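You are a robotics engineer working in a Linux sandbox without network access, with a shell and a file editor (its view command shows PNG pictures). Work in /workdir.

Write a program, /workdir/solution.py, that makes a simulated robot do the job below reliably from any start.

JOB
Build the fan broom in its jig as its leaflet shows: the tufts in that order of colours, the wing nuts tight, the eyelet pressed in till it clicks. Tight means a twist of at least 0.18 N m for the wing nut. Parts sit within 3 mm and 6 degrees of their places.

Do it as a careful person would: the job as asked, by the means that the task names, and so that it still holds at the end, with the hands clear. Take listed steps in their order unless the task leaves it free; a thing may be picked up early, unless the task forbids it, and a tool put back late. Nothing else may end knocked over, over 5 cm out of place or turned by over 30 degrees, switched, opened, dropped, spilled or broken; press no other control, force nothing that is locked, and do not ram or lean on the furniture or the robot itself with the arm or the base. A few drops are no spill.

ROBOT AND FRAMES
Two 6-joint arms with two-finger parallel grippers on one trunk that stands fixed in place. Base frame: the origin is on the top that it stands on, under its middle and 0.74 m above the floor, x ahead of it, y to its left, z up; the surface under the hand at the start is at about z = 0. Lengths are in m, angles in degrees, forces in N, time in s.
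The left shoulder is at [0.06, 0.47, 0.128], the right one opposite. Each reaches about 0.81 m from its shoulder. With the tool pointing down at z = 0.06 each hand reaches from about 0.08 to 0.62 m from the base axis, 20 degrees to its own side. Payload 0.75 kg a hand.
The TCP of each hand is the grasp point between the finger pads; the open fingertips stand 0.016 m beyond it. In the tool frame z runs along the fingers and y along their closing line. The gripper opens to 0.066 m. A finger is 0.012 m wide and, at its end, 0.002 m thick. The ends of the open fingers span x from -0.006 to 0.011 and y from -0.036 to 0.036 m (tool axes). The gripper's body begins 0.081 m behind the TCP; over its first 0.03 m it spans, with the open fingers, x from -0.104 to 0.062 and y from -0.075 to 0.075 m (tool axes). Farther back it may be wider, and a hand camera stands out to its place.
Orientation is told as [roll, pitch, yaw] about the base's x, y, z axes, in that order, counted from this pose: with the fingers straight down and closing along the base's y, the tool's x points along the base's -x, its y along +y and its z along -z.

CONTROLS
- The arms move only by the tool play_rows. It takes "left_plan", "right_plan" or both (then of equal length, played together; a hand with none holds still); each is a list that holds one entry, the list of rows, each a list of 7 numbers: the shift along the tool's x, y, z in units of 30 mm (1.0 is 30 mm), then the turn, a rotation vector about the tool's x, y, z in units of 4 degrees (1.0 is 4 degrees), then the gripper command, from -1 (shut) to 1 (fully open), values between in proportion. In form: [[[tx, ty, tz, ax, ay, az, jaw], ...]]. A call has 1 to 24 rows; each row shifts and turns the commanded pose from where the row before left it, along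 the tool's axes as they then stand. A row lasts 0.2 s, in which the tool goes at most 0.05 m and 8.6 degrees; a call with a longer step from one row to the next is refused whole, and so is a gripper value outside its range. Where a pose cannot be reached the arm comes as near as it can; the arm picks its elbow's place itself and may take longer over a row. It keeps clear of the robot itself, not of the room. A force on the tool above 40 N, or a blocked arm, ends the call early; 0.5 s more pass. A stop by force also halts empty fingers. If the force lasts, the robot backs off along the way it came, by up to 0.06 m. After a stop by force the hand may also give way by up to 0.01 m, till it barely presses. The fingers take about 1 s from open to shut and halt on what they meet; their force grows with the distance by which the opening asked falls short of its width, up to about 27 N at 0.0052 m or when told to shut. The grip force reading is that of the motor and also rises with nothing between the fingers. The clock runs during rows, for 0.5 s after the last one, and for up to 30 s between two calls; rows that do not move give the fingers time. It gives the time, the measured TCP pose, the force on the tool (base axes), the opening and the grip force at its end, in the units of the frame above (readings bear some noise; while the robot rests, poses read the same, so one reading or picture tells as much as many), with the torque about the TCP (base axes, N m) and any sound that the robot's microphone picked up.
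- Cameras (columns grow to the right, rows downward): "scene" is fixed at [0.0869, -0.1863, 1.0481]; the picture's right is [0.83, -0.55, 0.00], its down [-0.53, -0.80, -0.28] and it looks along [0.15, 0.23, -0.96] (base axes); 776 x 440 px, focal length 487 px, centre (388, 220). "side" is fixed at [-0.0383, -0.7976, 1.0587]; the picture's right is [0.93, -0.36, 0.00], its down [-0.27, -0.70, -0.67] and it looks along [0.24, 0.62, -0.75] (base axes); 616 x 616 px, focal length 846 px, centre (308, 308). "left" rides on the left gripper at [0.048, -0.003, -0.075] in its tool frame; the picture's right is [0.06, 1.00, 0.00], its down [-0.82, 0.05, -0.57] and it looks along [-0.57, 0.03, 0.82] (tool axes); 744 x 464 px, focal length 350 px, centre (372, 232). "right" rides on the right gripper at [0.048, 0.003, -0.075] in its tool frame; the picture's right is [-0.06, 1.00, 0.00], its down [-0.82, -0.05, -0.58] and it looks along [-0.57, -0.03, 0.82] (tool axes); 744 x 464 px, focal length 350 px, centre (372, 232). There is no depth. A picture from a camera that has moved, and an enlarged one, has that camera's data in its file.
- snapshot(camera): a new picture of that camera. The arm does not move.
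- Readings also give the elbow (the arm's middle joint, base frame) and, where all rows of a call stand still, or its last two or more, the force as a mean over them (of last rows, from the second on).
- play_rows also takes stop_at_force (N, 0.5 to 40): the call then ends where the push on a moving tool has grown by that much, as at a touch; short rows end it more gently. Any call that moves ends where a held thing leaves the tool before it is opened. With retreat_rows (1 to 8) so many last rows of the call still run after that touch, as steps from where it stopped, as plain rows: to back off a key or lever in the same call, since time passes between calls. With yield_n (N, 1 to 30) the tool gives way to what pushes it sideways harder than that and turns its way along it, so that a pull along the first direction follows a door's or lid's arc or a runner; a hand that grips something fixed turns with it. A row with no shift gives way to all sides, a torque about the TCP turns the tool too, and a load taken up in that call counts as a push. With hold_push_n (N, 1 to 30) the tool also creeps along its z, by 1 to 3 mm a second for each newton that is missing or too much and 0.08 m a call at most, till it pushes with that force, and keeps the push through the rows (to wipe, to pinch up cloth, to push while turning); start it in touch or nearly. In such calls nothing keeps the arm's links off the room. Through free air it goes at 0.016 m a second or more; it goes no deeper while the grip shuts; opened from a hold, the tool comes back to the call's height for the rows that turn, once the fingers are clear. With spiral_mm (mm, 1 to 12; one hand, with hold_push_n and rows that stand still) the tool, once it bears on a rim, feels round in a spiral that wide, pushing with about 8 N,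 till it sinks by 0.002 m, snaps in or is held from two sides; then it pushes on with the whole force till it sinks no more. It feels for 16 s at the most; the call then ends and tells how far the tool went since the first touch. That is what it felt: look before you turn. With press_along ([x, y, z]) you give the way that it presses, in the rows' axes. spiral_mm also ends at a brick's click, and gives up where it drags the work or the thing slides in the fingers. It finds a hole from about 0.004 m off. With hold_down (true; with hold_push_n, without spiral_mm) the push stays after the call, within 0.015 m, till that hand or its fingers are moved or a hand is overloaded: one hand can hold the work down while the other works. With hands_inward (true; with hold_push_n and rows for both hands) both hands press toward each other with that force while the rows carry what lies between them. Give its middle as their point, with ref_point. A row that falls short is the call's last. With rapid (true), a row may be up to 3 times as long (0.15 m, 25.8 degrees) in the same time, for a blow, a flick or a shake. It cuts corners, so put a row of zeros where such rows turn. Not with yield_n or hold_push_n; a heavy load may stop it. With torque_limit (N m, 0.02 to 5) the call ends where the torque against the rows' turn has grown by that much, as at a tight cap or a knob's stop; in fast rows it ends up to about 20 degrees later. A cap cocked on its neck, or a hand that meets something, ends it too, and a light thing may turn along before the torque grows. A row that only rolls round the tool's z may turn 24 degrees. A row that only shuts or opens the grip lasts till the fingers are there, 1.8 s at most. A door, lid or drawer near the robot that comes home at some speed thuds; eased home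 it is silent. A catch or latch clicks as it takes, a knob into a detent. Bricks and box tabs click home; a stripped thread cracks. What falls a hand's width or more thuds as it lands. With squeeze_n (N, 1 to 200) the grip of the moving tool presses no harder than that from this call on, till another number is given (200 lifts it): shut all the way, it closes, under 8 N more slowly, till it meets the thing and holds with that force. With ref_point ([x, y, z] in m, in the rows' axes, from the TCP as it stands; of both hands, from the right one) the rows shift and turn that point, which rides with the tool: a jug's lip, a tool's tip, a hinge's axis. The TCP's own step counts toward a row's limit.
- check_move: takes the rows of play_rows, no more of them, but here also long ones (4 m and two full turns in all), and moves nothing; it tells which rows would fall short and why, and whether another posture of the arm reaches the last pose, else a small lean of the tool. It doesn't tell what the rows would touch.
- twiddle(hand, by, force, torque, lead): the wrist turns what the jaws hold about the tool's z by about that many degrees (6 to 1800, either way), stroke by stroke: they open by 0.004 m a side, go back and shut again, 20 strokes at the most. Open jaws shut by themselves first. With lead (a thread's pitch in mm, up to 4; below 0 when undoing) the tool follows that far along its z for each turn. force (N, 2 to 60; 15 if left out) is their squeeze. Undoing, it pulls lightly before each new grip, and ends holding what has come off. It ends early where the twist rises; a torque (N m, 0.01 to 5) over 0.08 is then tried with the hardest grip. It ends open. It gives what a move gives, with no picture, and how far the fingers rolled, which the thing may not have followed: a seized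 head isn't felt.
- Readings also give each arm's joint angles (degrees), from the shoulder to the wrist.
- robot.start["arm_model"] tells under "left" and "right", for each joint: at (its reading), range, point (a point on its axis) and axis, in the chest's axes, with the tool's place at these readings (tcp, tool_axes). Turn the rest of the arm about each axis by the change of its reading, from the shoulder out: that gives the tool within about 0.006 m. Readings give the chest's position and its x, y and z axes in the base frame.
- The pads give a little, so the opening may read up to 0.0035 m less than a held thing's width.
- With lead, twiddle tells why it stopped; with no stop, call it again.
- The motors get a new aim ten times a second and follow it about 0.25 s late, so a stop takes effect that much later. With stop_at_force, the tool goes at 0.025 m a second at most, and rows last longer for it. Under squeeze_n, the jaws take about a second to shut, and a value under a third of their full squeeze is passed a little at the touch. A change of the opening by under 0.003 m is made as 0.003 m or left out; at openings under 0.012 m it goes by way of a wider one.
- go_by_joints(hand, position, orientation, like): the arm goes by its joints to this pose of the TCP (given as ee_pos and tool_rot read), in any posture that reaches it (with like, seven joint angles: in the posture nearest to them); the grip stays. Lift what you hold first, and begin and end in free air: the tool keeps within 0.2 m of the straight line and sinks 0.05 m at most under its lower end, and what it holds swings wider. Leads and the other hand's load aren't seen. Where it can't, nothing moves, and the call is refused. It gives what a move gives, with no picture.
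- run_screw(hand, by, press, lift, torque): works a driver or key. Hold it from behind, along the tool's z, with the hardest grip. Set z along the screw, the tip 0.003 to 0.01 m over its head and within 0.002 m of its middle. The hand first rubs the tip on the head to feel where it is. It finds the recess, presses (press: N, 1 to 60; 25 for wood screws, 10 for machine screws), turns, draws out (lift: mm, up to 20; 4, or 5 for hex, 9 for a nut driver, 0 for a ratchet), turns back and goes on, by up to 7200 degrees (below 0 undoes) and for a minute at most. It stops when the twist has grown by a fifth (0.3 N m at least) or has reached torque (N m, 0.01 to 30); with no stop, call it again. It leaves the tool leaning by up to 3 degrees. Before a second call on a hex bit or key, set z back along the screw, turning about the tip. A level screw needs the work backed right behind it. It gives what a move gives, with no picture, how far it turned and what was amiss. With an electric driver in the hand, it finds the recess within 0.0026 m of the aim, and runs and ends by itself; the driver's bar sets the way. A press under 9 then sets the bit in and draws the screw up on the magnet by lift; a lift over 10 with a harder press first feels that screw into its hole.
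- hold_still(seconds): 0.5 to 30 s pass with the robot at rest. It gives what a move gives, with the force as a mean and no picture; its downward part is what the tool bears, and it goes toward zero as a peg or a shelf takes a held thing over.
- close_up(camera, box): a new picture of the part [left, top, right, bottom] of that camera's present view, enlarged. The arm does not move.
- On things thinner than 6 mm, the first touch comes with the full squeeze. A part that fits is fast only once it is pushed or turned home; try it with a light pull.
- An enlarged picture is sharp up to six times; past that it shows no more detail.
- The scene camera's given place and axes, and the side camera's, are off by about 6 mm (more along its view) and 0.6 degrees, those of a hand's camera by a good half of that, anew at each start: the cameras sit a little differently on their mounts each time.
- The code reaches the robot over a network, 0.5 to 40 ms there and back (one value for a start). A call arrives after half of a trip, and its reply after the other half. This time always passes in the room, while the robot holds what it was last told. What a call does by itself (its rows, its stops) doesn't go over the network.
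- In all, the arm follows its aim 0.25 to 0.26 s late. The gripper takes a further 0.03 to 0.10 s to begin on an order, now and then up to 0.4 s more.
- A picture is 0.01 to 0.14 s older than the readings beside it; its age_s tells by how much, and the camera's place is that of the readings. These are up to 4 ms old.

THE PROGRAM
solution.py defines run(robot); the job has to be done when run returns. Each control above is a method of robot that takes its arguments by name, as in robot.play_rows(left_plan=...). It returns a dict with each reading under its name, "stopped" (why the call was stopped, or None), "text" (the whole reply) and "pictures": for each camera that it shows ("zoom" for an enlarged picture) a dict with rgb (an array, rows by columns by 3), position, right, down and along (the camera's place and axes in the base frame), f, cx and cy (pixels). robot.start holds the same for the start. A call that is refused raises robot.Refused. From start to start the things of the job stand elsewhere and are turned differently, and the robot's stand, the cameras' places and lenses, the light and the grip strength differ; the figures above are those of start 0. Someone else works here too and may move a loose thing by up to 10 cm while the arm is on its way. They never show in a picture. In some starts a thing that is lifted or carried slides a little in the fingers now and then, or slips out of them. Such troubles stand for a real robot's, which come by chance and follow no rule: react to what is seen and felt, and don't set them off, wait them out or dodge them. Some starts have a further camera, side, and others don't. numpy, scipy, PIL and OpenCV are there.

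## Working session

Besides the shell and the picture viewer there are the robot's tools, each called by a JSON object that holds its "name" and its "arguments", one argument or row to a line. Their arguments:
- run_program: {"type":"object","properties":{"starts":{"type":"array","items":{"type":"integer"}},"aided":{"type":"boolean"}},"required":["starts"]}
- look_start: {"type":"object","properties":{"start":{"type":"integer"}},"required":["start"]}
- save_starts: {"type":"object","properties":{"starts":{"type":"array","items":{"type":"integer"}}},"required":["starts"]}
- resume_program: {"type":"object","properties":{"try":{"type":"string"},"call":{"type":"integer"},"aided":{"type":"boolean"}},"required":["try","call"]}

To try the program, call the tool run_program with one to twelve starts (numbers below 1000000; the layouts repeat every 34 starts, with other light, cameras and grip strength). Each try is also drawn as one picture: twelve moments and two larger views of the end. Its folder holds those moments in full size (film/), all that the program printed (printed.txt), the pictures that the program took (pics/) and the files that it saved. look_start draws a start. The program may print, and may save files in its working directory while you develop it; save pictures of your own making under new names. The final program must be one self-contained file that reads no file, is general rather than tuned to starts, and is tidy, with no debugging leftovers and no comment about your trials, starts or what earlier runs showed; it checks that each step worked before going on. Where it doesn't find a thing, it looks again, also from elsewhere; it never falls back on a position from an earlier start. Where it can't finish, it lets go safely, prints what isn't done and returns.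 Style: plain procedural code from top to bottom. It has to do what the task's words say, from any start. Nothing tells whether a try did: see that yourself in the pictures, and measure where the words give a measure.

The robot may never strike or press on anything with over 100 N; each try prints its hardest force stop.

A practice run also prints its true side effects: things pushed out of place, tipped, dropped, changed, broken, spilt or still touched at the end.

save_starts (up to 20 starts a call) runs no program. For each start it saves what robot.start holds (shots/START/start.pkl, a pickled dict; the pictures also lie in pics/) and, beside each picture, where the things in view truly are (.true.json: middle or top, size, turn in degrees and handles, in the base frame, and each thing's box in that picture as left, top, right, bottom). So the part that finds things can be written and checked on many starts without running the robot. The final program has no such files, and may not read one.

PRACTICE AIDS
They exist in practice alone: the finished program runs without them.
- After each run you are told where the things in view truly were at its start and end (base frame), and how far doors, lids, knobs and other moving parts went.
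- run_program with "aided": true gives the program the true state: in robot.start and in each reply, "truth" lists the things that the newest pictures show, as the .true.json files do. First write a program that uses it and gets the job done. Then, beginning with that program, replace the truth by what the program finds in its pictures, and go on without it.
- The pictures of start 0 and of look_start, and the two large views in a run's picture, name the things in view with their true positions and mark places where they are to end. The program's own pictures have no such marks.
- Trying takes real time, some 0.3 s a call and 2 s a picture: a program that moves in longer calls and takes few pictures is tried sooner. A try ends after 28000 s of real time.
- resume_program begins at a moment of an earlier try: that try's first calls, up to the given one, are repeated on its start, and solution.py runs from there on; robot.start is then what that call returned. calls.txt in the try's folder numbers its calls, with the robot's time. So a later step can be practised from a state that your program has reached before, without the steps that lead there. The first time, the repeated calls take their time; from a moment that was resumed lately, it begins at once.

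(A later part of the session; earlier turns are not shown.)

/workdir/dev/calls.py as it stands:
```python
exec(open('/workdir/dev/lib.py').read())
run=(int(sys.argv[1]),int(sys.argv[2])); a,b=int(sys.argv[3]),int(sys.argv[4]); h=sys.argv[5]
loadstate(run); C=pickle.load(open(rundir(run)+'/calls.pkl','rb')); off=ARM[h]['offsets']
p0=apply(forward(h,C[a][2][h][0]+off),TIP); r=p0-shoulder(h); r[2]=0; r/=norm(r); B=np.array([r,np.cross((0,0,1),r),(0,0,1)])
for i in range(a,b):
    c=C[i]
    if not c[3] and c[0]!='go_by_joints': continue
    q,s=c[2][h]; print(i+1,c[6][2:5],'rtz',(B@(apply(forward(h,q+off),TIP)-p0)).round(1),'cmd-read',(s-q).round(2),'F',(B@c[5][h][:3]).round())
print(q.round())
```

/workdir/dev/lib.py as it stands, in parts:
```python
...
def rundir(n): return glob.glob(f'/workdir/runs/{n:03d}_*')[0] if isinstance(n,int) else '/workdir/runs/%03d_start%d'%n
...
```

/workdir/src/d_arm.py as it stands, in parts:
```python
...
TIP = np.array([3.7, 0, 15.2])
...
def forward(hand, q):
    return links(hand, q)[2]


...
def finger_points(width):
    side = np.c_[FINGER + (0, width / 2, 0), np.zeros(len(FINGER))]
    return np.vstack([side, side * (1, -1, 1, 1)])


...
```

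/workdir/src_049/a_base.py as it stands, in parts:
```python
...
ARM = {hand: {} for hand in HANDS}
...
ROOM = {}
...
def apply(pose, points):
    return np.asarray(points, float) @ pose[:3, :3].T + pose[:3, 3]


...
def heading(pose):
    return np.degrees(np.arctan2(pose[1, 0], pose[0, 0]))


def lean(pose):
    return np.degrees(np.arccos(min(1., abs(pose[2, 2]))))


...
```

```bash
cd /workdir; sed -n 140,185p runs/051_start71/log.txt | cut -c1-260; cd dev; python3 calls.py 051 71 296 345 left | cut -c1-220
```

```text
[252 t271 p59] sink   2.5 [-0.   0.1  3.5]
[253 t272 p59] sink   2.5 [0.  0.3 0.6]
[253 t272 p59] lower [0.  0.3 0.6] [-0.  -0.1  0. ]
[253 t272 p59] try_seat True (-0.2, 0)
[258 t276 p60] look_at_seat ['0.59', '0.59', '0.58'] [ 0.3  0.3 -0.3] [-0.1  0.3  0.2  0.   0.   0. ]
[260 t278 p61]   fit fit_coloured clamp 0.88 120 [-0.3  0.4  0.6  0.3 -0.2 -0. ]
[260 t278 p61] check_seat True [-0.3  0.4  0.   0.3 -0.2 -0. ] [([335, -53, 38], -90.0, 0, [0.034, 0.043])]
[264 t284 p62] look_at_seat ['0.93', '0.94', '0.93'] [ 0.2 -0.4  0.1] [ 0.2  0.2  0.2  0.   0.7 -0.1]
[270 t290 p64] look_at_seat ['0.91', '0.91', '0.91'] [ 0.  -0.2 -0.2] [-0.   0.4  0.1 -0.3  0.8  0.1]
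[276 t298 p66] look_at_seat ['0.92', '0.92', '0.92'] [-0.3 -0.4 -0. ] [-0.2  0.3  0.2 -0.1  0.5  0.1]
[278 t300 p67] stray_tufts [5.8, inf, 6.3, 6.8, 6.3, 6.8] ASTRAY [(0, np.float64(6.2)), (6, np.float64(7.2))] cpu 2.5
[283 t312 p67] WATCH [(0, [0, -8], 'r-8.0'), ('clamp', [0, -3], -90.0, 'tilt1')] ['play_rows', 'play', 'glide']
[284 t313 p67] WATCH [('clamp', [0, -3], -90.0)] ['play_rows', 'play', 'glide']
[288 t317 p67] push_in 6.2 w 66.0
[297 t333 p67] push_in 7.2 w 65.6
[301 t340 p68] look_at_seat ['0.88', '0.88', '0.88'] [ 0.1 -0.6 -0.3] [-0.2  0.7  0.1 -0.3 -1.  -0. ]
[307 t347 p70] look_at_seat ['0.96', '0.96', '0.96'] [-0.1 -0.5 -0.2] [-0.2  0.7  0.1  0.  -1.  -0. ]
[313 t355 p72] look_at_seat ['0.86', '0.86', '0.86'] [ 0.4 -0.6 -0.1] [-0.3  0.6  0.1 -0.4 -1.  -0.1]
[315 t357 p73] stray_tufts [-0.2, inf, -0.7, 6.8, -0.2, 7.3] ASTRAY [(6, np.float64(7.2))] cpu 3.0
[323 t370 p73] push_in 7.2 w 66.0
[327 t377 p74] look_at_seat ['0.89', '0.89', '0.89'] [ 0.1 -0.6 -0.2] [-0.2  0.6  0.1 -0.4 -1.  -0.1]
[333 t383 p76] look_at_seat ['0.96', '0.96', '0.96'] [-0.1 -0.5 -0.2] [-0.2  0.7  0.1 -0.  -1.  -0.1]
[339 t390 p78] look_at_seat ['0.84', '0.84', '0.84'] [ 0.1 -0.7 -0.1] [-0.3  0.6  0.1 -0.4 -1.  -0.1]
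[341 t392 p79] stray_tufts [-0.2, inf, -0.7, 6.8, -0.2, 7.3] ASTRAY [(6, np.float64(7.2))] cpu 2.3
[349 t406 p79] push_in 7.2 w 66.0
[353 t413 p80] look_at_seat ['0.87', '0.88', '0.88'] [ 0.  -0.6 -0.3] [-0.2  0.7  0.1 -0.3 -1.  -0.1]
[359 t419 p82] look_at_seat ['0.96', '0.96', '0.96'] [-0.2 -1.  -0.3] [-0.2  0.7  0.1  0.  -1.  -0.1]
[365 t427 p84] look_at_seat ['0.84', '0.85', '0.85'] [ 0.4 -0.7  0. ] [-0.3  0.6  0.2 -0.4 -1.  -0.1]
[367 t428 p85] stray_tufts [-0.2, inf, -0.7, 6.8, -0.2, 7.3] ASTRAY [(6, np.float64(7.2))] cpu 2.4
[375 t442 p85] push_in 7.2 w 66.0
[378 t450 p85] real 716 s, in calls 575 s
297 ['jaws', 'back_off', 'push_in'] rtz [0. 0. 0.] cmd-read [ 0.14 -1.82 -0.32 -0.1   0.14  0.16] F [ 9. -1. -4.]
298 ['glide', 'travel', 'look_from'] rtz [ -91.3 -198.3   59.8] cmd-read [ 0.15 -0.24 -1.23  0.14  0.54  0.52] F [-12.   5.  -3.]
299 ['look_from', 'stray_tufts', 'mend_tufts'] rtz [ -91.  -198.3   62. ] cmd-read [ 0.01 -1.19 -0.17  0.01 -0.28 -0.2 ] F [ 3. -2.  1.]
304 ['glide', 'travel', 'look_from'] rtz [ -82.1 -235.3   60.7] cmd-read [ 0.11 -0.01 -1.54  0.06  0.49  0.49] F [-13.   6.  -4.]
305 ['look_from', 'stray_tufts', 'mend_tufts'] rtz [ -81.8 -235.4   62. ] cmd-read [ 0.02 -1.32 -0.23 -0.03 -0.16  0.01] F [-3.  2. -2.]
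310 ['glide', 'travel', 'look_from'] rtz [ -60.1 -175.1   60.9] cmd-read [ 0.01 -1.95 -0.38 -0.1  -0.1  -0.15] F [16. -5.  2.]
311 ['look_from', 'stray_tufts', 'mend_tufts'] rtz [ -60.1 -175.1   57.6] cmd-read [-0.02 -1.37 -1.    0.06  0.45 -0.1 ] F [15. -5.  2.]
316 ['glide', 'travel', 'push_in'] rtz [ 1.6 -1.3  2.3] cmd-read [ 0.03 -0.31 -0.06 -0.59 -0.09  0.25] F [ 1. -0.  3.]
317 ['push_in', 'mend_tufts', 'keep_trying'] rtz [ 1.6 -1.2  1.8] cmd-read [ 0.01 -1.19 -0.45 -0.04 -0.03 -0.13] F [ 3. -1.  0.]
318 ['glide', 'slide', 'go'] rtz [ 10.8   7.  -41.3] cmd-read [-0.19 -0.5  -0.38 -0.85 -0.71  0.52] F [-9.  2.  3.]
319 ['glide', 'slide', 'push_in'] rtz [ 11.7  -9.9 -41. ] cmd-read [ 0.21 -0.37 -0.7  -0.33  0.2  -0.03] F [-10.   2.   2.]
320 ['glide', 'slide', 'push_in'] rtz [ 10.7   8.  -43.5] cmd-read [-0.13 -2.16 -0.13 -0.01 -0.15 -0.57] F [13. -1. -4.]
321 ['jaws', 'back_off', 'push_in'] rtz [ 10.7   8.  -43.5] cmd-read [-0.1  -2.11 -0.17 -0.11 -0.06 -0.46] F [11. -2. -4.]
322 ['glide', 'back_off', 'push_in'] rtz [ 2.5 -2.  -2.1] cmd-read [ 0.03 -2.17 -0.14  0.34  0.64 -0.22] F [11. -2. -4.]
323 ['jaws', 'back_off', 'push_in'] rtz [ 0.3 -1.1 -2.1] cmd-read [ 0.05 -1.97 -0.39  0.14  0.31 -0.22] F [ 7. -1. -3.]
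324 ['glide', 'travel', 'look_from'] rtz [ -91.  -199.5   59.8] cmd-read [-0.05 -0.32 -1.08  0.35  0.59  0.12] F [-7.  3. -2.]
325 ['look_from', 'stray_tufts', 'mend_tufts'] rtz [ -91.7 -199.8   61.5] cmd-read [-0.02 -1.19 -0.28 -0.1  -0.37 -0.23] F [-5.  2. -2.]
330 ['glide', 'travel', 'look_from'] rtz [ -81.3 -236.8   61.1] cmd-read [ 0.02 -0.35 -0.84  0.06  0.24  0.19] F [-15.   7.  -4.]
331 ['look_from', 'stray_tufts', 'mend_tufts'] rtz [ -81.2 -236.8   62.9] cmd-read [-0.03 -1.21 -0.32  0.07 -0.15 -0.03] F [ 0.  1. -0.]
336 ['glide', 'travel', 'look_from'] rtz [ -59.5 -175.5   59.5] cmd-read [-0.06 -2.04 -0.48  0.04  0.15 -0.4 ] F [19. -6.  2.]
337 ['look_from', 'stray_tufts', 'mend_tufts'] rtz [ -59.8 -175.2   58.2] cmd-read [ 0.07 -1.23 -0.87 -0.13  0.24  0.07] F [ 9. -3.  1.]
342 ['glide', 'travel', 'push_in'] rtz [ 0.7 -1.   2.8] cmd-read [-0.1  -0.23 -0.23 -0.12 -0.32 -0.33] F [ 1. -1.  4.]
343 ['push_in', 'mend_tufts', 'keep_trying'] rtz [ 0.3 -1.9  1.8] cmd-read [-0.   -1.11 -0.61 -0.29  0.17  0.1 ] F [-1. -1. -1.]
344 ['glide', 'slide', 'go'] rtz [ 10.6   7.4 -42. ] cmd-read [-0.17 -0.56 -0.43 -0.76 -0.68  0.35] F [-8.  1.  2.]
345 ['glide', 'slide', 'push_in'] rtz [ 12.1 -13.1 -40.4] cmd-read [ 0.08 -0.4  -0.53 -0.36  0.05  0.31] F [-7.  1.  2.]
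[  50.   36.   83.  -44.   44. -128.]
```

```bash
cd /workdir; cat src/d_arm.py
```

```text
# ---------------------------------------------------------------- the arms

SIGN = {'left': -1, 'right': 1}
JOINT_LOW = np.array([-170, -95, 30, -150, 12, -172])
JOINT_HIGH = np.array([170, 66, 160, 150, 121, 172])
FRICTION = np.array([.12, .1, .35, .15, .2, .25])
FINE = np.array([.025, .03, .08, .1, .1, .3])
FULL_OPEN = 66.
HOVER = 28.
TIP = np.array([3.7, 0, 15.2])
BODY = np.array([(0, y, -100, 22) for y in (-55, -28, 0, 28, 55)] + [(0, 0, z, 35) for z in (-130, -165, -200)]
                + [(50, 0, -78, 14), (30, 0, -88, 12), (-80, 0, -108, 27), (-50, 0, -120, 18)])
FINGER_TIP = block(-1.26, 8.75, -.1, 1.58, 15.22, 15.22)[:4]
FINGER_NECK = block(-14, 15.7, 3.46, 17.34, -20, -20)[:4]
FINGER_ROOT = block(-23, 20, 5, 33, -62, -27)
FINGER = np.vstack([FINGER_TIP + (FINGER_NECK - FINGER_TIP) * share for share in np.linspace(0, 1, 12) ** 1.3] + [FINGER_ROOT])
FINGER = np.vstack(np.linspace(FINGER[::2], FINGER[1::2], 5))


def shoulder(hand):
    return np.array([60., -470. * SIGN[hand], 128.])


def links(hand, q):
    """Poses of the elbow, the wrist and the tool at these joint angles."""
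    s = SIGN[hand]
    elbow = shift(*shoulder(hand)) @ turn('z', s * q[0]) @ turn('y', q[1]) @ shift(60, 0, 300)
    wrist = elbow @ turn('y', q[2]) @ shift(z=300)
    return elbow, wrist, wrist @ turn('z', s * q[3]) @ turn('y', q[4]) @ turn('z', s * q[5]) @ shift(z=199.7)


def forward(hand, q):
    return links(hand, q)[2]


def inverse(hand, pose):
    s, wrist = SIGN[hand], apply(pose, [0, 0, -199.7]) - shoulder(hand)
    reach, upper = norm(wrist), np.hypot(60, 300)
    bearing, drop = np.degrees([np.arctan2(wrist[1], wrist[0]), np.arccos(wrist[2] / reach)])
    at_shoulder, at_wrist = (np.degrees(np.arccos(np.clip((a * a + reach * reach - b * b) / (2 * a * reach), -1, 1)))
                             for a, b in ((upper, 300), (300, upper)))
    q1 = drop - at_shoulder - np.degrees(np.arctan2(60, 300))
    rest = (turn('z', bearing) @ turn('y', drop + at_wrist)).T @ pose
    return np.array([s * bearing, q1, drop + at_wrist - q1, s * np.degrees(np.arctan2(rest[1, 2], rest[0, 2])),
                     np.degrees(np.arccos(np.clip(rest[2, 2], -1, 1))), s * np.degrees(np.arctan2(rest[2, 1], -rest[2, 0]))])


def tool(hand):
    """Where the tool truly is."""
    return forward(hand, ARM[hand]['q'] + ARM[hand]['offsets'])


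def joints_for(hand, pose):
    """The joint readings at which the tool truly has this pose, or None if it is out of reach."""
    true = inverse(hand, pose)
    q = true - ARM[hand]['offsets']
    return q if min(true[2], q[2]) > JOINT_LOW[2] and (q > JOINT_LOW).all() and (q < JOINT_HIGH).all() else None


def command(hand, q, urge=0.):
    """The pose to command so that the arm rests at these joint angles or, with an urge for each joint, moves on to them.

    The joints sag and have friction; at the shoulder both grow with the wrist's distance.
    """
    reach = norm(links(hand, q)[1][:2, 3] - shoulder(hand)[:2]) / 1000
    return forward(hand, q + (0, .13 - 2.65 * reach, -.5, 0, 0, 0) + urge * (FRICTION + (0, 1.4 * reach, 0, 0, 0, 0)))


def within_reach(hand, poses):
    """The first of these poses that the arm reaches."""
    for pose in poses:
        if joints_for(hand, pose) is not None:
            return pose
    raise Trouble('a pose is out of reach')


def read_pose(reply, hand):
    pose = shift(*np.array(reply[hand + '_ee_pos']) * 1000)
    pose[:3, :3] = Rotation.from_euler('xyz', reply[hand + '_tool_rot'], degrees=True).as_matrix()
    return pose @ turn('y', 180)


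def call(control, **arguments):
    """One call of the robot; its readings are noted."""
    robot = ROOM['robot']
    try:
        reply = getattr(robot, control)(**arguments)
    except robot.Refused as refusal:
        raise Trouble(f'{control} was refused: {refusal}')
    ROOM['heard'] += ''.join(line for line in reply.get('text', '').splitlines() if line.startswith('heard'))
    for hand in HANDS:
        if hand + '_ee_pos' in reply:
            ARM[hand].update(q=inverse(hand, read_pose(reply, hand)), width=reply[hand + '_gripper_width'] * 1000,
                             joints=reply[hand + '_joint angles'])
    return reply


def play(hand, poses, pace=45., **options):
    """Send the arm through these commanded poses; gives why it did not get through, or None."""
    arm, rows = ARM[hand], []
    for pose in poses:
        step = untwist(inv(arm['sent']) @ pose)
        count = int(max(1, np.ceil(norm(step[:3]) / pace), np.ceil(norm(step[3:]) / 8.4)))
        for k in range(count):
            along = apply(twist([0, 0, 0, *(-step[3:] * k / count)]), step[:3])
            rows.append(row(hand, np.r_[along, step[3:]] / count))
        arm['sent'] = pose
    return play_rows(hand, rows, **options)


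def row(hand, step):
    return [*map(float, step[:3] / 30), *map(float, step[3:] / 4), ARM[hand]['jaw'] / 33 - 1]


def play_rows(hand, rows, **options):
    """Play rows that end at the pose noted as sent; gives why the arm did not get there, or None."""
    arm, reason = ARM[hand], None
    for first in range(0, len(rows), 24):
        reply = call('play_rows', **{hand + '_plan': [rows[first:first + 24]]}, **options)
        reason = reply['stopped'] or next((key for key in reply if key.startswith(hand + ' hand out of reach')), None)
        if reason:
            break
    miss = untwist(inv(arm['sent']) @ command(hand, arm['q']))
    if reason or norm(miss[:3]) > 25 or norm(miss[3:]) > 6:
        resync(hand)
    return reason


def resync(hand):
    """Tell the arm its commanded pose outright, so that rows count from a known one."""
    for height in (0, 4, 12):
        pose = ARM[hand]['sent'] = shift(z=height) @ command(hand, ARM[hand]['q'])
        angles = Rotation.from_matrix((pose @ turn('y', 180))[:3, :3]).as_euler('xyz', degrees=True)
        try:
            call('go_by_joints', hand=hand, position=(pose[:3, 3] / 1000).tolist(), orientation=angles.tolist(),
                 like=list(ARM[hand]['joints']))
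            return
        except Trouble:
            continue


def glide(hand, path, pace=45., urge=1., **options):
    """Run through joint angles, leading each joint by its sag and its friction."""
    poses, last = [], ARM[hand]['q']
    for q in path:
        poses.append(command(hand, q, urge * np.clip((q - last) / FINE, -1, 1)))
        last = q
    return play(hand, poses, pace, **options)


def between(hand, start, end, pace=45.):
    """Joint angles from start to end, about a row apart."""
    poses = [forward(hand, start + (end - start) * share) for share in np.linspace(0, 1, 7)]
    steps = np.array([untwist(inv(a) @ b) for a, b in zip(poses, poses[1:])])
    count = int(6 * max(norm(steps[:, :3], axis=1).max() / pace, norm(steps[:, 3:], axis=1).max() / 8.4) * 1.1) + 1
    return [start + (end - start) * (k + 1) / count for k in range(count)]


def straight(hand, start, goal, pace):
    """Joint angles along the straight way between two true poses, or None if some are out of reach."""
    step = untwist(inv(start) @ goal)
    count = int(max(norm(step[:3]) / pace, norm(step[3:]) / 7)) + 1
    path = [joints_for(hand, start @ twist(step * (k + 1) / count)) for k in range(count)]
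    return None if any(q is None for q in path) else path


def slide(hand, goal, pace=20., **options):
    path = straight(hand, tool(hand), goal, pace)
    if path is None:
        raise Trouble('a pose is out of reach')
    return glide(hand, path, **options)


def settle(hand, goal, tolerance, tries=8):
    """Nudge the joints till the fingertips are at the goal."""
    aim, urge = joints_for(hand, goal), np.ones(6)
    for _ in range(tries if aim is not None else 0):
        miss = apply(tool(hand), TIP) - apply(goal, TIP)
        if norm(miss[:2]) < tolerance and abs(miss[2]) < tolerance + .3:
            return True
        before = ARM[hand]['q']
        glide(hand, [aim], urge=urge)
        stuck = np.abs(ARM[hand]['q'] - before) < .3 * np.abs(aim - before) - FINE / 2
        urge = np.where(stuck, np.minimum(urge + .3, 2.2), 1)
    return False


def go(hand, goal, pace, tolerance):
    slide(hand, goal, pace)
    settle(hand, goal, tolerance)


def touch_down(hand, goal):
    """Go down to a pose and a little beyond it, till something stops the fingers."""
    for depth in (1, 3, 5):
        slide(hand, shift(z=-depth) @ goal)
        if apply(tool(hand), TIP)[2] > apply(goal, TIP)[2] - depth + 1.5:
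            break


def relax(hand):
    """Stay in place without pressing on anything."""
    glide(hand, [ARM[hand]['q']])


def jaws(hand, width, **options):
    ARM[hand]['jaw'] = float(width)
    return play(hand, [ARM[hand]['sent']], **options)


def roll(hand, angle, step=24., **options):
    """Turn the wrist alone, clockwise as seen from above; gives the reason of a stop, or None."""
    count = int(np.ceil(abs(angle) / step))
    ARM[hand]['sent'] = ARM[hand]['sent'] @ turn('z', angle)
    return play_rows(hand, [row(hand, np.array([0, 0, 0, 0, 0, angle / count]))] * count, **options)


def faces(corners):
    return np.unique(ConvexHull(corners).equations.round(4), axis=0)


def beyond(planes, points):
    """How far each point lies outside each face."""
    return points @ planes[:, :3].T + planes[:, 3]


def gaps(solids, points):
    """About how far each point is from each of some convex solids, given by their faces."""
    firsts = np.cumsum([0] + [len(solid) for solid in solids[:-1]])
    return np.maximum.reduceat(beyond(np.vstack(solids), points), firsts, axis=1)


def distance(solids, points):
    return gaps(solids, points).min(1)


def finger_points(width):
    side = np.c_[FINGER + (0, width / 2, 0), np.zeros(len(FINGER))]
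    return np.vstack([side, side * (1, -1, 1, 1)])


def clearance(hand, q, solids, points):
    """The least room between the solids and the arm with these (x, y, z, radius) points on its tool."""
    elbow, wrist, pose = links(hand, q + ARM[hand]['offsets'])
    forearm = np.linspace(elbow[:3, 3], wrist[:3, 3], 6)
    spine = np.vstack([forearm, apply(elbow, [(-60, 0, 0)])])
    return (distance(solids, np.vstack([apply(pose, points[:, :3]), spine])) - np.r_[points[:, 3], [30] * 6, 45]).min()


def bulk(hand):
    """The gripper and what it holds, as points on the tool."""
    return np.vstack([BODY, finger_points(max(ARM[hand]['jaw'], ARM[hand]['width'])), ARM[hand]['load']])


def inward(hand, pose):
    """The level direction from a pose to the arm's shoulder."""
    return np.r_[shoulder(hand)[:2] - pose[:2, 3], 0] / norm(shoulder(hand)[:2] - pose[:2, 3])


def raised(hand, pose):
    """Joint angles up from the pose till all is above the work: straight up as far as the reach and the room allow."""
    points, path = bulk(hand), []
    while (distance(ROOM['low'], apply(pose, points[:, :3])) - points[:, 3]).min() < 22 and len(path) < 12:
        steps = [(way, shift(*(inward(hand, pose) * way + (0, 0, 15))) @ pose) for way in (0, 6, 12, 20, -6, -12, -20)]
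        steps = [(way, higher, joints_for(hand, higher)) for way, higher in steps if joints_for(hand, higher) is not None]
        if not steps:
            break
        _, pose, q = min(steps, key=lambda step: abs(step[0]) / 4 - min(clearance(hand, step[2], ROOM['tall'], points), 6))
        path.append(q)
    return path


def stand_off(pose):
    """Where the tool comes from and goes back to when it works at this pose."""
    return shift(z=HOVER) @ pose @ shift(z=-20)


def tucked(hand, q):
    """The arm drawn in at the same bearing and wrist roll."""
    return np.array([q[0], -18., 104., 0., 94., q[5]])


def lifted(hand, q, height):
    """The arm with its tool higher by so much, and drawn in as far as that needs."""
    pose = forward(hand, q + ARM[hand]['offsets'])
    higher = (joints_for(hand, shift(*(inward(hand, pose) * way + (0, 0, height))) @ pose) for way in (0, 15, 30, 60))
    return next((joints for joints in higher if joints is not None), tucked(hand, q))


def travel(hand, goal, tries=2):
    """Go up, over and down to a true pose, by the lowest route that keeps clear of the room."""
    end = joints_for(hand, within_reach(hand, [goal]))
    up, down = [ARM[hand]['q']] + raised(hand, tool(hand)), raised(hand, goal)[::-1] + [end]
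    other = HANDS[hand == 'left']
    solids = ROOM['tall'] + ROOM['low'] + [faces(arm_hull(other))]
    ends, routes = (up[-1], down[0]), []
    drawn_in = [tucked(hand, q) for q in ends]
    for via in ([], *([lifted(hand, q, height) for q in ends] for height in (20, 45)), drawn_in[:1], drawn_in[1:], drawn_in):
        stops = [up[-1]] + via + [down[0]]
        route = [q for a, b in zip(stops, stops[1:]) for q in between(hand, a, b)]
        room = [clearance(hand, q, solids, bulk(hand)) for q in [up[-1]] + route]
        routes.append((min(room) - min(room[0], room[-1], 18), route))
        if routes[-1][0] > -3:
            break
    reason = glide(hand, up[1:] + max(routes, key=lambda r: r[0])[1] + down[1:])
    if reason and tries > 1 and 'out of reach' in reason:
        return travel(hand, goal, tries - 1)
    if reason:
        raise Trouble(f'the {hand} arm did not get there: {reason}')
    resync(hand)


def is_allowed(hand, q):
    """Whether the robot lets the arm take this posture; near its own body it has to be asked."""
    if clearance(hand, q, ROOM['body'], np.vstack([BODY, finger_points(FULL_OPEN)])) > 18:
        return True
    stops = [ARM[hand]['q'], tucked(hand, ARM[hand]['q']), tucked(hand, q), lifted(hand, q, 90), q]
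    poses = [ARM[hand]['sent']] + [forward(hand, a + (b - a) * k / 4) for a, b in zip(stops, stops[1:]) for k in range(1, 5)]
    rows = [row(hand, untwist(inv(a) @ b)) for a, b in zip(poses, poses[1:])]
    return 'fall short' not in call('check_move', **{hand + '_plan': [rows]})['text']


def arm_hull(hand):
    elbow, wrist, pose = links(hand, ARM[hand]['q'])
    spine = np.vstack([shoulder(hand), elbow[:3, 3], wrist[:3, 3], apply(pose, bulk(hand)[:, :3])])
    return (spine[:, None] + 30 * np.vstack([np.eye(3), -np.eye(3)])).reshape(-1, 3)


def is_parked(hand):
    return np.abs(ARM[hand]['q'] - tucked(hand, np.zeros(6))).max() < 8


def park(hand):
    """Draw the arm in at its own side of the table."""
    if not is_parked(hand):
        travel(hand, forward(hand, tucked(hand, np.zeros(6)) + ARM[hand]['offsets']))


def lay_out_room():
    """The fixed things as convex solids: the tall ones, and what lies low on the table."""
    jig, leaflet = ROOM['jig'], ROOM['jig'] @ ROOM['leaflet']
    mast = [lathed([(50, 0), (50, 45)]), lathed([(34, 0), (34, 95)]),
            np.vstack([lathed([(20, 90)]), lathed([(30, 700)], (-100, 0))])]
    bases = [lathed([(r, 0), (r, z)], shoulder(hand)[:2], 8) for hand in HANDS for r, z in ((108, 15), (70, 150))]
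    stand = [(x, y, z) for y in (-212, 212) for x, z in ((-2, 0), (-2, 8), (150, 270), (195, 0))]
    walls = [apply(jig, block(-900, 900, 718, 1000, -10, 900)), apply(leaflet, block(200, 400, -1000, 1000, -10, 900))]
    other_work = apply(jig, block(-170, 250, -900, -560, 0, 110))
    ROOM['tall'] = [faces(solid) for solid in mast + bases + walls + [apply(leaflet, stand), other_work]]
    ROOM['body'] = [faces(solid) for solid in mast + [lathed([(132, 0), (96, 175)], shoulder(hand)[:2]) for hand in HANDS]]
    ROOM['fittings'] = [faces(apply(jig, corners)) for corners, _ in jig_solids()]
    ROOM['low'] = [faces(block(-900, 1500, -1500, 1500, -100, 25)), faces(apply(jig, prism(PLATE, 0, 42))),
                   faces(apply(jig, block(-108, 108, 45, 130, 0, 66)))]


def take_turn(hand):
    """Only one arm is out over the table at a time."""
    park(HANDS[hand == 'left'])
```

```bash
cd /workdir; ls runs/051_start71; cd dev; COLS=3 python3 show.py 051 71 61 63 65 67 69 71; cat hook.py | head -150
```

```text
calls.pkl
calls.txt
film
film.png
log.pkl
log.txt
moments.pkl
pics
printed.txt
solution.py
state.pkl

# ================= DEV HOOKS =================
import pickle as _pk, time as _time, sys as _sys, os as _os, re as _re
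LOG=[]; CALLS=[]; _T0=_time.time()
np.set_printoptions(precision=2,suppress=True,linewidth=200)
_call=call
def call(control,**a):
    if _time.time()-_T0>CAP_REAL+400: say('CAP TROUBLE time'); raise Cap()
    moment(); t=_time.time(); reply=_call(control,**a)
    if control=='close_up' and 'keys' not in _W: _W['keys']=say('KEYS',list(reply))
    ROOM['after']={h:(ARM[h]['sent'],ARM[h]['jaw']) for h in HANDS}
    ROOM['t']=reply.get('t',ROOM.get('t',0)); ROOM['reply']=reply
    if 'truth' in reply: ROOM['truth']=reply['truth']; watch(reply['truth'])
    CALLS.append((control,_time.time()-t,{h:(ARM[h]['q'].copy(),inverse(h,ARM[h]['sent'])) for h in HANDS},[k[:-5] for k in a if k.endswith('_plan')],reply.get('stopped'),{h:reply.get(h+'_contact_force',[0]*3)+reply.get(h+'_ft_torque',[0]*3) for h in HANDS},_stack()))
    if reply.get('stopped'): say('STOP',reply['stopped'][:110],_stack()[:3])
    for k in reply:
        if 'out of reach' in k: say('SHORT',k[:5],str(reply[k])[:90],_stack()[:5])
    for l in reply.get('text','').splitlines():
        if l.startswith('heard'): say(l)
    return reply
_W={}
def watch(T):
    if not seated('clamp'): return
    ch=[]
    for t in T:
        c=np.array(t['centre'])*1000; k=None
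        if 'tuft' in t['name']:
            d=apply(inv(ROOM['jig']),c); k=round(np.degrees(np.arctan2(d[0],d[1]))/12)
        elif 'stock' in t['name'] or 'clamp' in t['name']: k=t['name'][:5]
        if k is None: continue
        if k not in _W: _W[k]=[c,c]
        if norm(c-_W[k][1])>(1.2 if isinstance(k,int) else .9):
            _W[k][1]=c; d=c-_W[k][0]; ch.append((k,d[:2].round().astype(int).tolist(),*(['r%.1f'%(d[:2]@polar(1,12*k))] if isinstance(k,int) else [t['yaw']]),*(['tilt%d'%t['tilt']] if t['tilt'] else [])))
    if ch: say('WATCH',ch,_stack()[1:4])
_LOGF=open('log.txt','w')
def say(*a): print('[%d t%.0f p%d]'%(len(CALLS),ROOM.get('t',0),len(LOG)),*a,flush=True,file=_LOGF)
def _stack():
    f=_sys._getframe(2); tag=[]
    while f and len(tag)<7:
        if f.f_code.co_name not in('traced','_run') and f.f_code.co_name[0]!='<': tag.append(f.f_code.co_name)
        f=f.f_back
    return tag
_prepare=prepare
def prepare(camera,raw):
    pic=_prepare(camera,raw); r=dict(raw); r['rgb']=cv2.imencode('.jpg',np.asarray(raw['rgb']),[cv2.IMWRITE_JPEG_QUALITY,96,cv2.IMWRITE_JPEG_SAMPLING_FACTOR,cv2.IMWRITE_JPEG_SAMPLING_FACTOR_444])[1]
    LOG.append(dict(camera=camera,raw=r,pose=pic['pose'],gains=CAMERA[camera]['gains'],stack=_stack(),call=len(CALLS),truth=ROOM.get('truth'),
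        arm={k:v for k,v in ARM[camera].items() if k!='part'} if camera in HANDS else None,jig=ROOM.get('jig'),fits=[]))
    pic['log']=LOG[-1]
    return pic
_fit=fit_model
def fit_model(model,pic,guess,doubt,reaches,frame=None,edges=outline,play=()):
    pics=[pic]; out=_fit(model,pic,guess,doubt,reaches,frame,edges,play); fr=guess if frame is None else frame
    name=next(((p['kind'],p['colour']) for p in PARTS if p['model']['planes'] is model.get('planes')),('jig',None)); who=_stack()
    for pic in pics:
        if 'log' in pic: pic['log']['fits'].append(dict(name=name,who=who[:2],guess=guess,pose=out[0],share=out[1],points=model['points']))
    if 'set_up' not in who and 'look_at_nut' not in who[:2] and 'look_at_seat' not in who[:2] and 'track' not in who and 'recognise' not in who and 'fit_both' not in who and not (name[0]=='nut' and 'find_in_seat' in who): say('  fit',who[who[0]=='fit_part'],name[0],'%.2f'%out[1],out[2],untwist(inv(fr)@out[0]@inv(guess)@fr).round(1),*([out[4].round(1)] if len(play) else []))
    return out
def trace(name,show):
    f=globals().get(name)
    if f is None: return
    def traced(*a,**k):
        t=_time.process_time()
        try: out=f(*a,**k)
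        except Trouble as e: say(name,'TROUBLE',e); raise
        s=show(out,*a,**k)
        if s is not None: say(name,*s,*(['cpu %.1f'%(_time.process_time()-t)] if _time.process_time()-t>2 else []))
        return out
    globals()[name]=traced
def where(p): return None if p['pose'] is None else (middle_of(p).round().astype(int).tolist(),round(heading(p['pose'])),round(lean(p['pose'])))
trace('recognise',lambda o,pic,point,r,parts:(o[1],'%.2f'%o[0],point.round()) if o[0]>.6 else None)
trace('scan',lambda o,cam,cells:(cam,'missing',[p['kind'] for p in PARTS if p['pose'] is None]))
trace('search',lambda o,parts,near=None:(o,[(p['kind'],where(p)) for p in parts]))
def _tt(part):
    w={'clamp':'bar'}.get(part['kind'],name(part).replace(' tuft',''))
    T=[t for t in ROOM.get('truth') or [] if w in t['name']]; m=(ROOM['jig']@part['seat'])[:2,3]
    T=sorted(T,key=lambda t:norm(np.array(t['centre'][:2])*1000-m))[:1]
    return [(np.round(np.array(t['centre'])*1000).astype(int).tolist(),t['yaw'],t['tilt'],t.get('foot_top_z')) for t in T]
trace('plan',lambda o,part,seats,aside=False:('TROUBLE no plan',where(part)) if o is None else ('=====',name(part),where(part),o[0],'seat' if o[4] else 'rest %s'%o[3][:2,3].round(),'w%d/%d'%(o[1]['width'],o[1]['opening']),'lean %d,%d'%(lean(o[2]@o[1]['pose']),lean(o[3]@o[1]['pose'])),'cost %.0f'%ROOM.get('plan cost',0)))
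trace('pick',lambda o,hand,part,hold:(o,'width %.1f'%ARM[hand]['width']))
trace('find_again',lambda o,hand,part:(where(part),))
def _rt(hand,v): return apply(turn('z',-bearing(hand,tool(hand)[:3,3])),v).round(1)
trace('sink',lambda o,hand,goal,drop:(' ',round(drop,1),_rt(hand,held_off(hand,goal)[:3])))
trace('lower',lambda o,hand,goal:(_rt(hand,held_off(hand,goal)[:3]),untwist(inv(goal)@tool(hand)@ARM[hand]['held'])[3:].round(1)))
trace('look_at_seat',lambda o,hand,seat,guess:(['%.2f'%f['share'] for f in LOG[-1]['fits']],(o@seat-guess@seat)[:3,3].round(1),ROOM['play'].round(1)))
_BO=[]
trace('binding_off',lambda o,pic,part,seat:_BO.append(round(float(o),1)))
def _bo(o): s=list(_BO); _BO.clear(); return (s,*(['ASTRAY',[(PARTS.index(p) if 0 else [q is p for q in PARTS].index(True),round(p['off'],1)) for p in o]] if o else []))
trace('stray_tufts',_bo)
trace('inspect',lambda o,part:(where(part),part['pose'][2,:3].round(2),_near(part)))
trace('fit_both',lambda o,pics,part,pose:(middle_of(part,pose).round(),'->',middle_of(part,o[0]).round(),'%.2f'%o[1]))
trace('claim_seat',lambda o,part,point:(part['done'],) if part['done'] else None)
trace('push_in',lambda o,part:(round(part['off'],1),'w %.1f'%min(ARM[h]['width'] for h in HANDS)))
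trace('loosen',lambda o,part:(where(part),_tt(part)))
def _near(part):
    w={'clamp':'bar'}.get(part['kind'],name(part).replace(' tuft',''))
    c=apply(part['pose'],{'tuft':(0,83.5,0),'clamp':(0,86,4.5),'eyelet':(0,0,10.5)}.get(part['kind'],MIDDLE[part['kind']]))
    T=sorted([t for t in ROOM.get('truth') or [] if w in t['name']],key=lambda t:norm(np.array(t['centre'])*1000-c))[:1]
    return [('err',(c-np.array(t['centre'])*1000).round().astype(int).tolist(),t['yaw'],t['tilt']) for t in T]
trace('try_seat',lambda o,hand,seat,aim:(bool(o),aim))
trace('find_mark',lambda o,hand,jig:(o[:2,3].round(1),))
trace('check_seat',lambda o,part,seat,jig,views:(o,'unseen' if part['pose'] is None else untwist(inv(ROOM['jig']@seat)@part['pose']).round(1),_tt(part)))
trace('look_at_nut',lambda o,hand,part:('foot %.1f'%o[1],'yaw %.0f'%heading(o[0]),_tt(part)))
trace('roll',lambda o,hand,angle,step=24.,**k:('%.0f'%angle,k,'at %.1f'%wrist_angle(hand),'w %.1f'%ARM[hand]['width'],ROOM['reply'][hand+'_contact_force']) if k else None)
def _held(hand):
    part=ARM[hand]['part']; p=tool(hand)@ARM[hand]['held']; w={'clamp':'bar'}.get(part['kind'],name(part).replace(' tuft',''))
    c=apply(p,{'tuft':(0,83.5,0),'clamp':(0,86,4.5),'eyelet':(0,0,10.5)}.get(part['kind'],MIDDLE[part['kind']]))
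    T=sorted([t for t in ROOM.get('truth') or [] if w in t['name']],key=lambda t:norm(np.array(t['centre'])*1000-c))[:1]
    tl=np.degrees(np.arcsin(abs(p[2,1]))) if part['kind']=='tuft' else lean(p)
    return [('err',(c-np.array(t['centre'])*1000).round().astype(int).tolist(),'tilt %.0f/%d'%(tl,t['tilt'])) for t in T]
_lih=look_in_hand
def look_in_hand(hand):
    old=ARM[hand]['held']; ok=_lih(hand); pin=shift(*ARM[hand]['hold']['pinch']); d=untwist(inv(pin)@ARM[hand]['held']@inv(old)@pin)
    say('held',[s for s in _stack() if s not in('check_hold','look_in_hand')][:1],d[[0,2,4]].round(1),'SLID' if max(abs(d[0]),abs(d[2]),abs(d[4])/3)>2.2 else '','%.2f/%d'%(max(f['share'] for f in LOG[-1]['fits']),len(LOG[-1]['fits'])),'' if ok else 'UNSEEN',_held(hand)); return ok
for _n in('tighten','press_home','feels_tight','put_aside','put_down','insert','bring','look_in_hand','travel','check_hold'): trace(_n,(lambda o,*a,**k:(o,)) if _n in('tighten','press_home','feels_tight','put_aside') else lambda o,*a,**k:None)
MOMENTS={}
def moment():
    arms={h:dict(ARM[h]) for h in HANDS}
    for h,(s,j) in ROOM.get('after',{}).items(): arms[h].update(sent=s,jaw=j)
    idx={h:[i for i,p in enumerate(PARTS) if p is arms[h].get('part')] for h in HANDS}
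    MOMENTS['%.2f'%ROOM.get('t',0)]=(arms,{k:v for k,v in ROOM.items() if k not in('robot','reply','truth')},[dict(p) for p in PARTS],len(CALLS),idx,{c:dict(v) for c,v in CAMERA.items()})
def dump():
    moment(); _pk.dump(MOMENTS,open('moments.pkl','wb'))
    _pk.dump(LOG,open('log.pkl','wb')); _pk.dump(CALLS,open('calls.pkl','wb'))
    _pk.dump((ARM,{k:v for k,v in ROOM.items() if k not in('robot','reply')},CAMERA,PARTS),open('state.pkl','wb'))
    say('real %.0f s, in calls %.0f s'%(_time.time()-_T0,sum(c[1] for c in CALLS)))
START=int((_re.findall(r'start(\d+)',_os.getcwd()) or [-1])[-1])
def tell_truth(word):
    J=[t for t in ROOM.get('truth') or [] if word in t['name']]
    h=ROOM.get('near'); J=[t for t in J if h is None or norm(np.array(t['centre'][:2])*1000-h)<40]
    say('TRUTH',[(t['name'][:6],t['centre'],t['yaw'],t['tilt'],t['foot_top_z']) for t in J])
def restore(robot,run=None):
    if not robot.start.get('t',0)>0: return False
    import glob
    for f in sorted(glob.glob('/workdir/runs/%s_start%d/moments.pkl'%('%03d'%run if run else '*',START)))[::-1]:
        M=_pk.load(open(f,'rb')); k=min(M,key=lambda k:abs(float(k)-robot.start['t']))
        if abs(float(k)-robot.start['t'])<.45: break
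    else: raise Exception('no moment %s'%robot.start['t'])
    a,r,p,n,idx,cams=M[k]
    ARM.update(a); ROOM.update(r,robot=robot,reply=robot.start); PARTS[:]=p; CALLS[:]=[('x',0,None,[],None)]*n; CAMERA.update(cams)
    for q in PARTS: q.update({k:v for k,v in make_part(q['kind'],q['colour']).items() if k in('solids','model','pieces')})
    for h in HANDS: ARM[h]['part']=PARTS[idx[h][0]] if idx[h] else None
    for q,n in zip(PARTS,list_parts()): q.update(seat=n['seat'],fast=q['fast'] or n['fast']); q.setdefault('off',0.); q.setdefault('pushes',0); q.setdefault('moves',0)
    ROOM.setdefault('misses',[]); ROOM['play']=np.r_[ROOM.get('play',[]),np.zeros(6)][:6]; rebuild_jig(); lay_out_room()
    say('restored from',f); return True

class Cap(BaseException): pass
_advance=advance; _TRIES={}
def advance(part):
    k=id(part); _TRIES[k]=_TRIES.get(k,0)+1
    if _TRIES[k]>CAP_TRIES+5*(part['kind']=='nut') or _time.time()-_T0>CAP_REAL: say('CAP TROUBLE capped'); raise Cap()
```

View /workdir/viz/show.png

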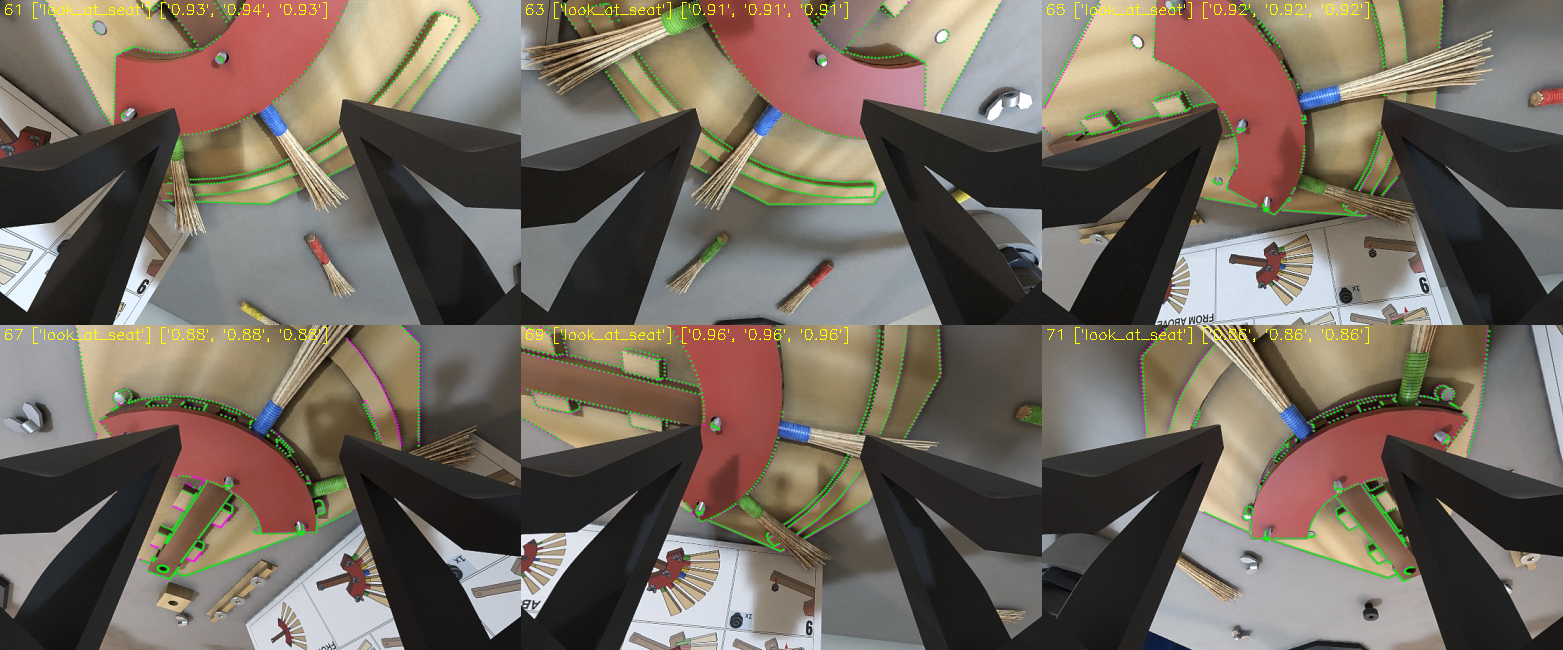

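```bash
cd /workdir; cat > /tmp/a.py <<'E'
import pickle
for st in (71,76,85,97):
    d=rundir(('051',st)) if 0 else '/workdir/runs/051_start%d'%st
    C=pickle.load(open(d+'/calls.pkl','rb')); A,R,CAM,P=pickle.load(open(d+'/state.pkl','rb'))
    L=pickle.load(open(d+'/log.pkl','rb'))
    ARM.update(A); ROOM.update(R)
    print(st,'jig',R['jig'][:3,3].round(1),round(heading(R['jig']),1), 'lean',lean(R['jig']))
    for i,c in enumerate(C):
        if 'push_in' in c[6][:3] and c[6][1] in('slide',) and c[3]:
            h=c[3][0]; pose=forward(h,c[2][h][0]+A[h]['offsets'])
            pts=apply(pose,finger_points(0)[:,:3])
            best=min((0,6),key=lambda k:abs(apply(inv(R['jig']@P[k]['seat']),apply(pose,TIP))[0]))
            fr=inv(R['jig']@P[best]['seat']); q=apply(fr,pts); lo=q[q[:,2]<7]
            print(' ',i,h,best,'tip',apply(fr@pose,TIP).round(1),'low z %.1f'%q[:,2].min(),'x',lo[:,0].min().round(1),lo[:,0].max().round(1),'ymin',lo[:,1].min().round(1),'zaxis',(fr@pose)[:3,2].round(2),'yaxis',(fr@pose)[:3,1].round(2),np.round(c[5][h][:3]))
    T=L[-1]['truth'] or []
    print([(t['name'],t['centre'],t['yaw'],t['tilt'],t.get('size')) for t in T if 'tuft' in t['name'] or 'stock' in t['name']][:9])
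E
dev/py < /tmp/a.py; grep -n -i -B1 -A12 "straw\|tuft" src/b_models.py | head -120
```

```text
71 jig [ 334.7 -136.6    0. ] 0.0 lean 0.0
[('green bound tuft', [0.281, 0.274, 0.007], -90.0, 0, [0.167, 0.036, 0.014]), ('red bound tuft', [0.399, 0.271, 0.007], -97.0, 0, [0.167, 0.036, 0.014]), ('yellow bound tuft', [0.093, -0.085, 0.007], 86.0, 0, [0.167, 0.036, 0.014]), ('blue bound tuft', [0.335, 0.037, 0.027], -90.0, 0, [0.167, 0.036, 0.014]), ('yellow bound tuft', [0.576, 0.371, 0.007], -90.0, 0, [0.167, 0.036, 0.014]), ('red bound tuft', [0.107, 0.233, 0.007], -78.0, 0, [0.167, 0.036, 0.014]), ('green bound tuft', [0.444, 0.009, 0.027], -126.0, 0, [0.167, 0.036, 0.014]), ('broom stock', [0.335, -0.125, 0.033], -90.0, 0, [0.23, 0.21, 0.043])]
76 jig [ 343.4 -134.4    0. ] 0.5 lean 0.0
[('green bound tuft', [0.135, 0.08, 0.007], 62.0, 0, [0.167, 0.036, 0.014]), ('red bound tuft', [0.443, 0.274, 0.007], -90.0, 0, [0.167, 0.036, 0.014]), ('yellow bound tuft', [0.151, 0.321, 0.007], 90.0, 0, [0.167, 0.036, 0.014]), ('blue bound tuft', [0.336, 0.037, 0.027], -91.0, 0, [0.167, 0.036, 0.014]), ('yellow bound tuft', [0.566, 0.254, 0.007], -94.0, 0, [0.167, 0.036, 0.014]), ('red bound tuft', [0.413, 0.14, 0.007], -5.0, 0, [0.167, 0.036, 0.014]), ('green bound tuft', [0.441, 0.003, 0.027], -126.0, 0, [0.167, 0.036, 0.014]), ('broom stock', [0.336, -0.126, 0.033], -90.0, 0, [0.23, 0.21, 0.043])]
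85 jig [ 384.9 -140.4    0. ] 0.1 lean 0.0
[('green bound tuft', [0.488, 0.004, 0.027], -125.0, 0, [0.167, 0.036, 0.014]), ('red bound tuft', [0.5, 0.275, 0.007], -91.0, 0, [0.167, 0.036, 0.014]), ('yellow bound tuft', [0.194, -0.142, 0.007], 88.0, 0, [0.167, 0.036, 0.014]), ('blue bound tuft', [0.385, 0.037, 0.027], -90.0, 0, [0.167, 0.036, 0.014]), ('yellow bound tuft', [0.623, 0.274, 0.007], -21.0, 0, [0.167, 0.036, 0.014]), ('red bound tuft', [0.177, 0.225, 0.007], -6.0, 0, [0.167, 0.036, 0.014]), ('green bound tuft', [0.341, 0.276, 0.007], -121.0, 0, [0.167, 0.036, 0.014]), ('broom stock', [0.385, -0.125, 0.033], -90.0, 0, [0.23, 0.21, 0.043])]
97 jig [386.   7.   0.] -1.2 lean 0.0
[('green bound tuft', [0.491, 0.152, 0.027], -126.0, 0, [0.167, 0.036, 0.014]), ('red bound tuft', [0.511, 0.531, 0.007], -76.0, 0, [0.167, 0.036, 0.014]), ('yellow bound tuft', [0.045, 0.22, 0.007], 113.0, 0, [0.167, 0.036, 0.014]), ('blue bound tuft', [0.387, 0.187, 0.027], -91.0, 0, [0.167, 0.036, 0.014]), ('yellow bound tuft', [0.615, 0.435, 0.007], -80.0, 0, [0.167, 0.036, 0.014]), ('red bound tuft', [0.186, 0.356, 0.007], -97.0, 0, [0.167, 0.036, 0.014]), ('green bound tuft', [0.418, 0.392, 0.007], -97.0, 0, [0.167, 0.036, 0.014]), ('broom stock', [0.385, 0.025, 0.033], -91.0, 0, [0.23, 0.21, 0.043])]
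2-
3:TABLE, WOOD, BROWN, RED, YELLOW, GREEN, BLUE, STRAW, STEEL, HUB, HOLE, DULL, UNSURE = range(13)
4-TINTS = np.array([(0, 0, 0), (.17, .36, 0), (.38, .25, 0), (.68, .06, 0), (.07, .72, 0), (-.34, .66, 0), (-.35, -.47, 0),
5-                  (.11, .19, 0), (0, -.03, 0), (0, -.03, 0), (.38, .25, 0), (.2, .2, 0), (0, 0, 0)])
6-PLATE = [(35, -110), (125.4, 59.8), (164, 169.3), (65, 242.2)]
7-PLATE += [(-x, y) for x, y in PLATE[::-1]]
8-STUDS = [polar(112, 47.7), (0, 83), polar(112, -47.7)]
9-STUD_TOP, CLAMP_TOP, FAN_TOP, HANDLE_TOP = 55., 42.7, 33.7, 30.
10-EYE_HOLE = (0, -85)
11-SLOT_PITCH, SLOT_END = 12, 94.3
12-WING = [(5, 1), (8, 1), (16, 8), (18, 16), (15, 20.15), (8.9, 18.1), (5, 9.1)]
13-
14-
15-def prism(outline, bottom, top):
--
90-
91:def tuft_solids(colour):
92:    """A tuft along y, from its butt at the origin."""
93-    along_y = turn('x', -90)
94:    straw = np.vstack([lathed([(6.5, 75)], corners=8), lathed([(1, 170)], corners=8) * (19, 7, 1)])
95-    return [(apply(along_y, lathed([(6.8, 2.3), (6.8, 59.7)])), colour),
96:            (apply(along_y, lathed([(5.2, 0), (5.6, 75)])), DULL), (apply(along_y, straw), UNSURE)]
97-
98-
99-def clamp_solids():
100-    holes = [prism(circle(3.75, stud), -.02, 9.02) for stud in STUDS]
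101-    return [(s, RED) for s in arc(73, 129, 54, 0, 9, 24)] + [(s, DULL) for s in holes]
102-
103-
104-def washer_solids():
105-    return [(s, STEEL) for s in ring(3.5, 11, 0, 2.6, .5)]
106-
107-
108-def nut_solids():
```

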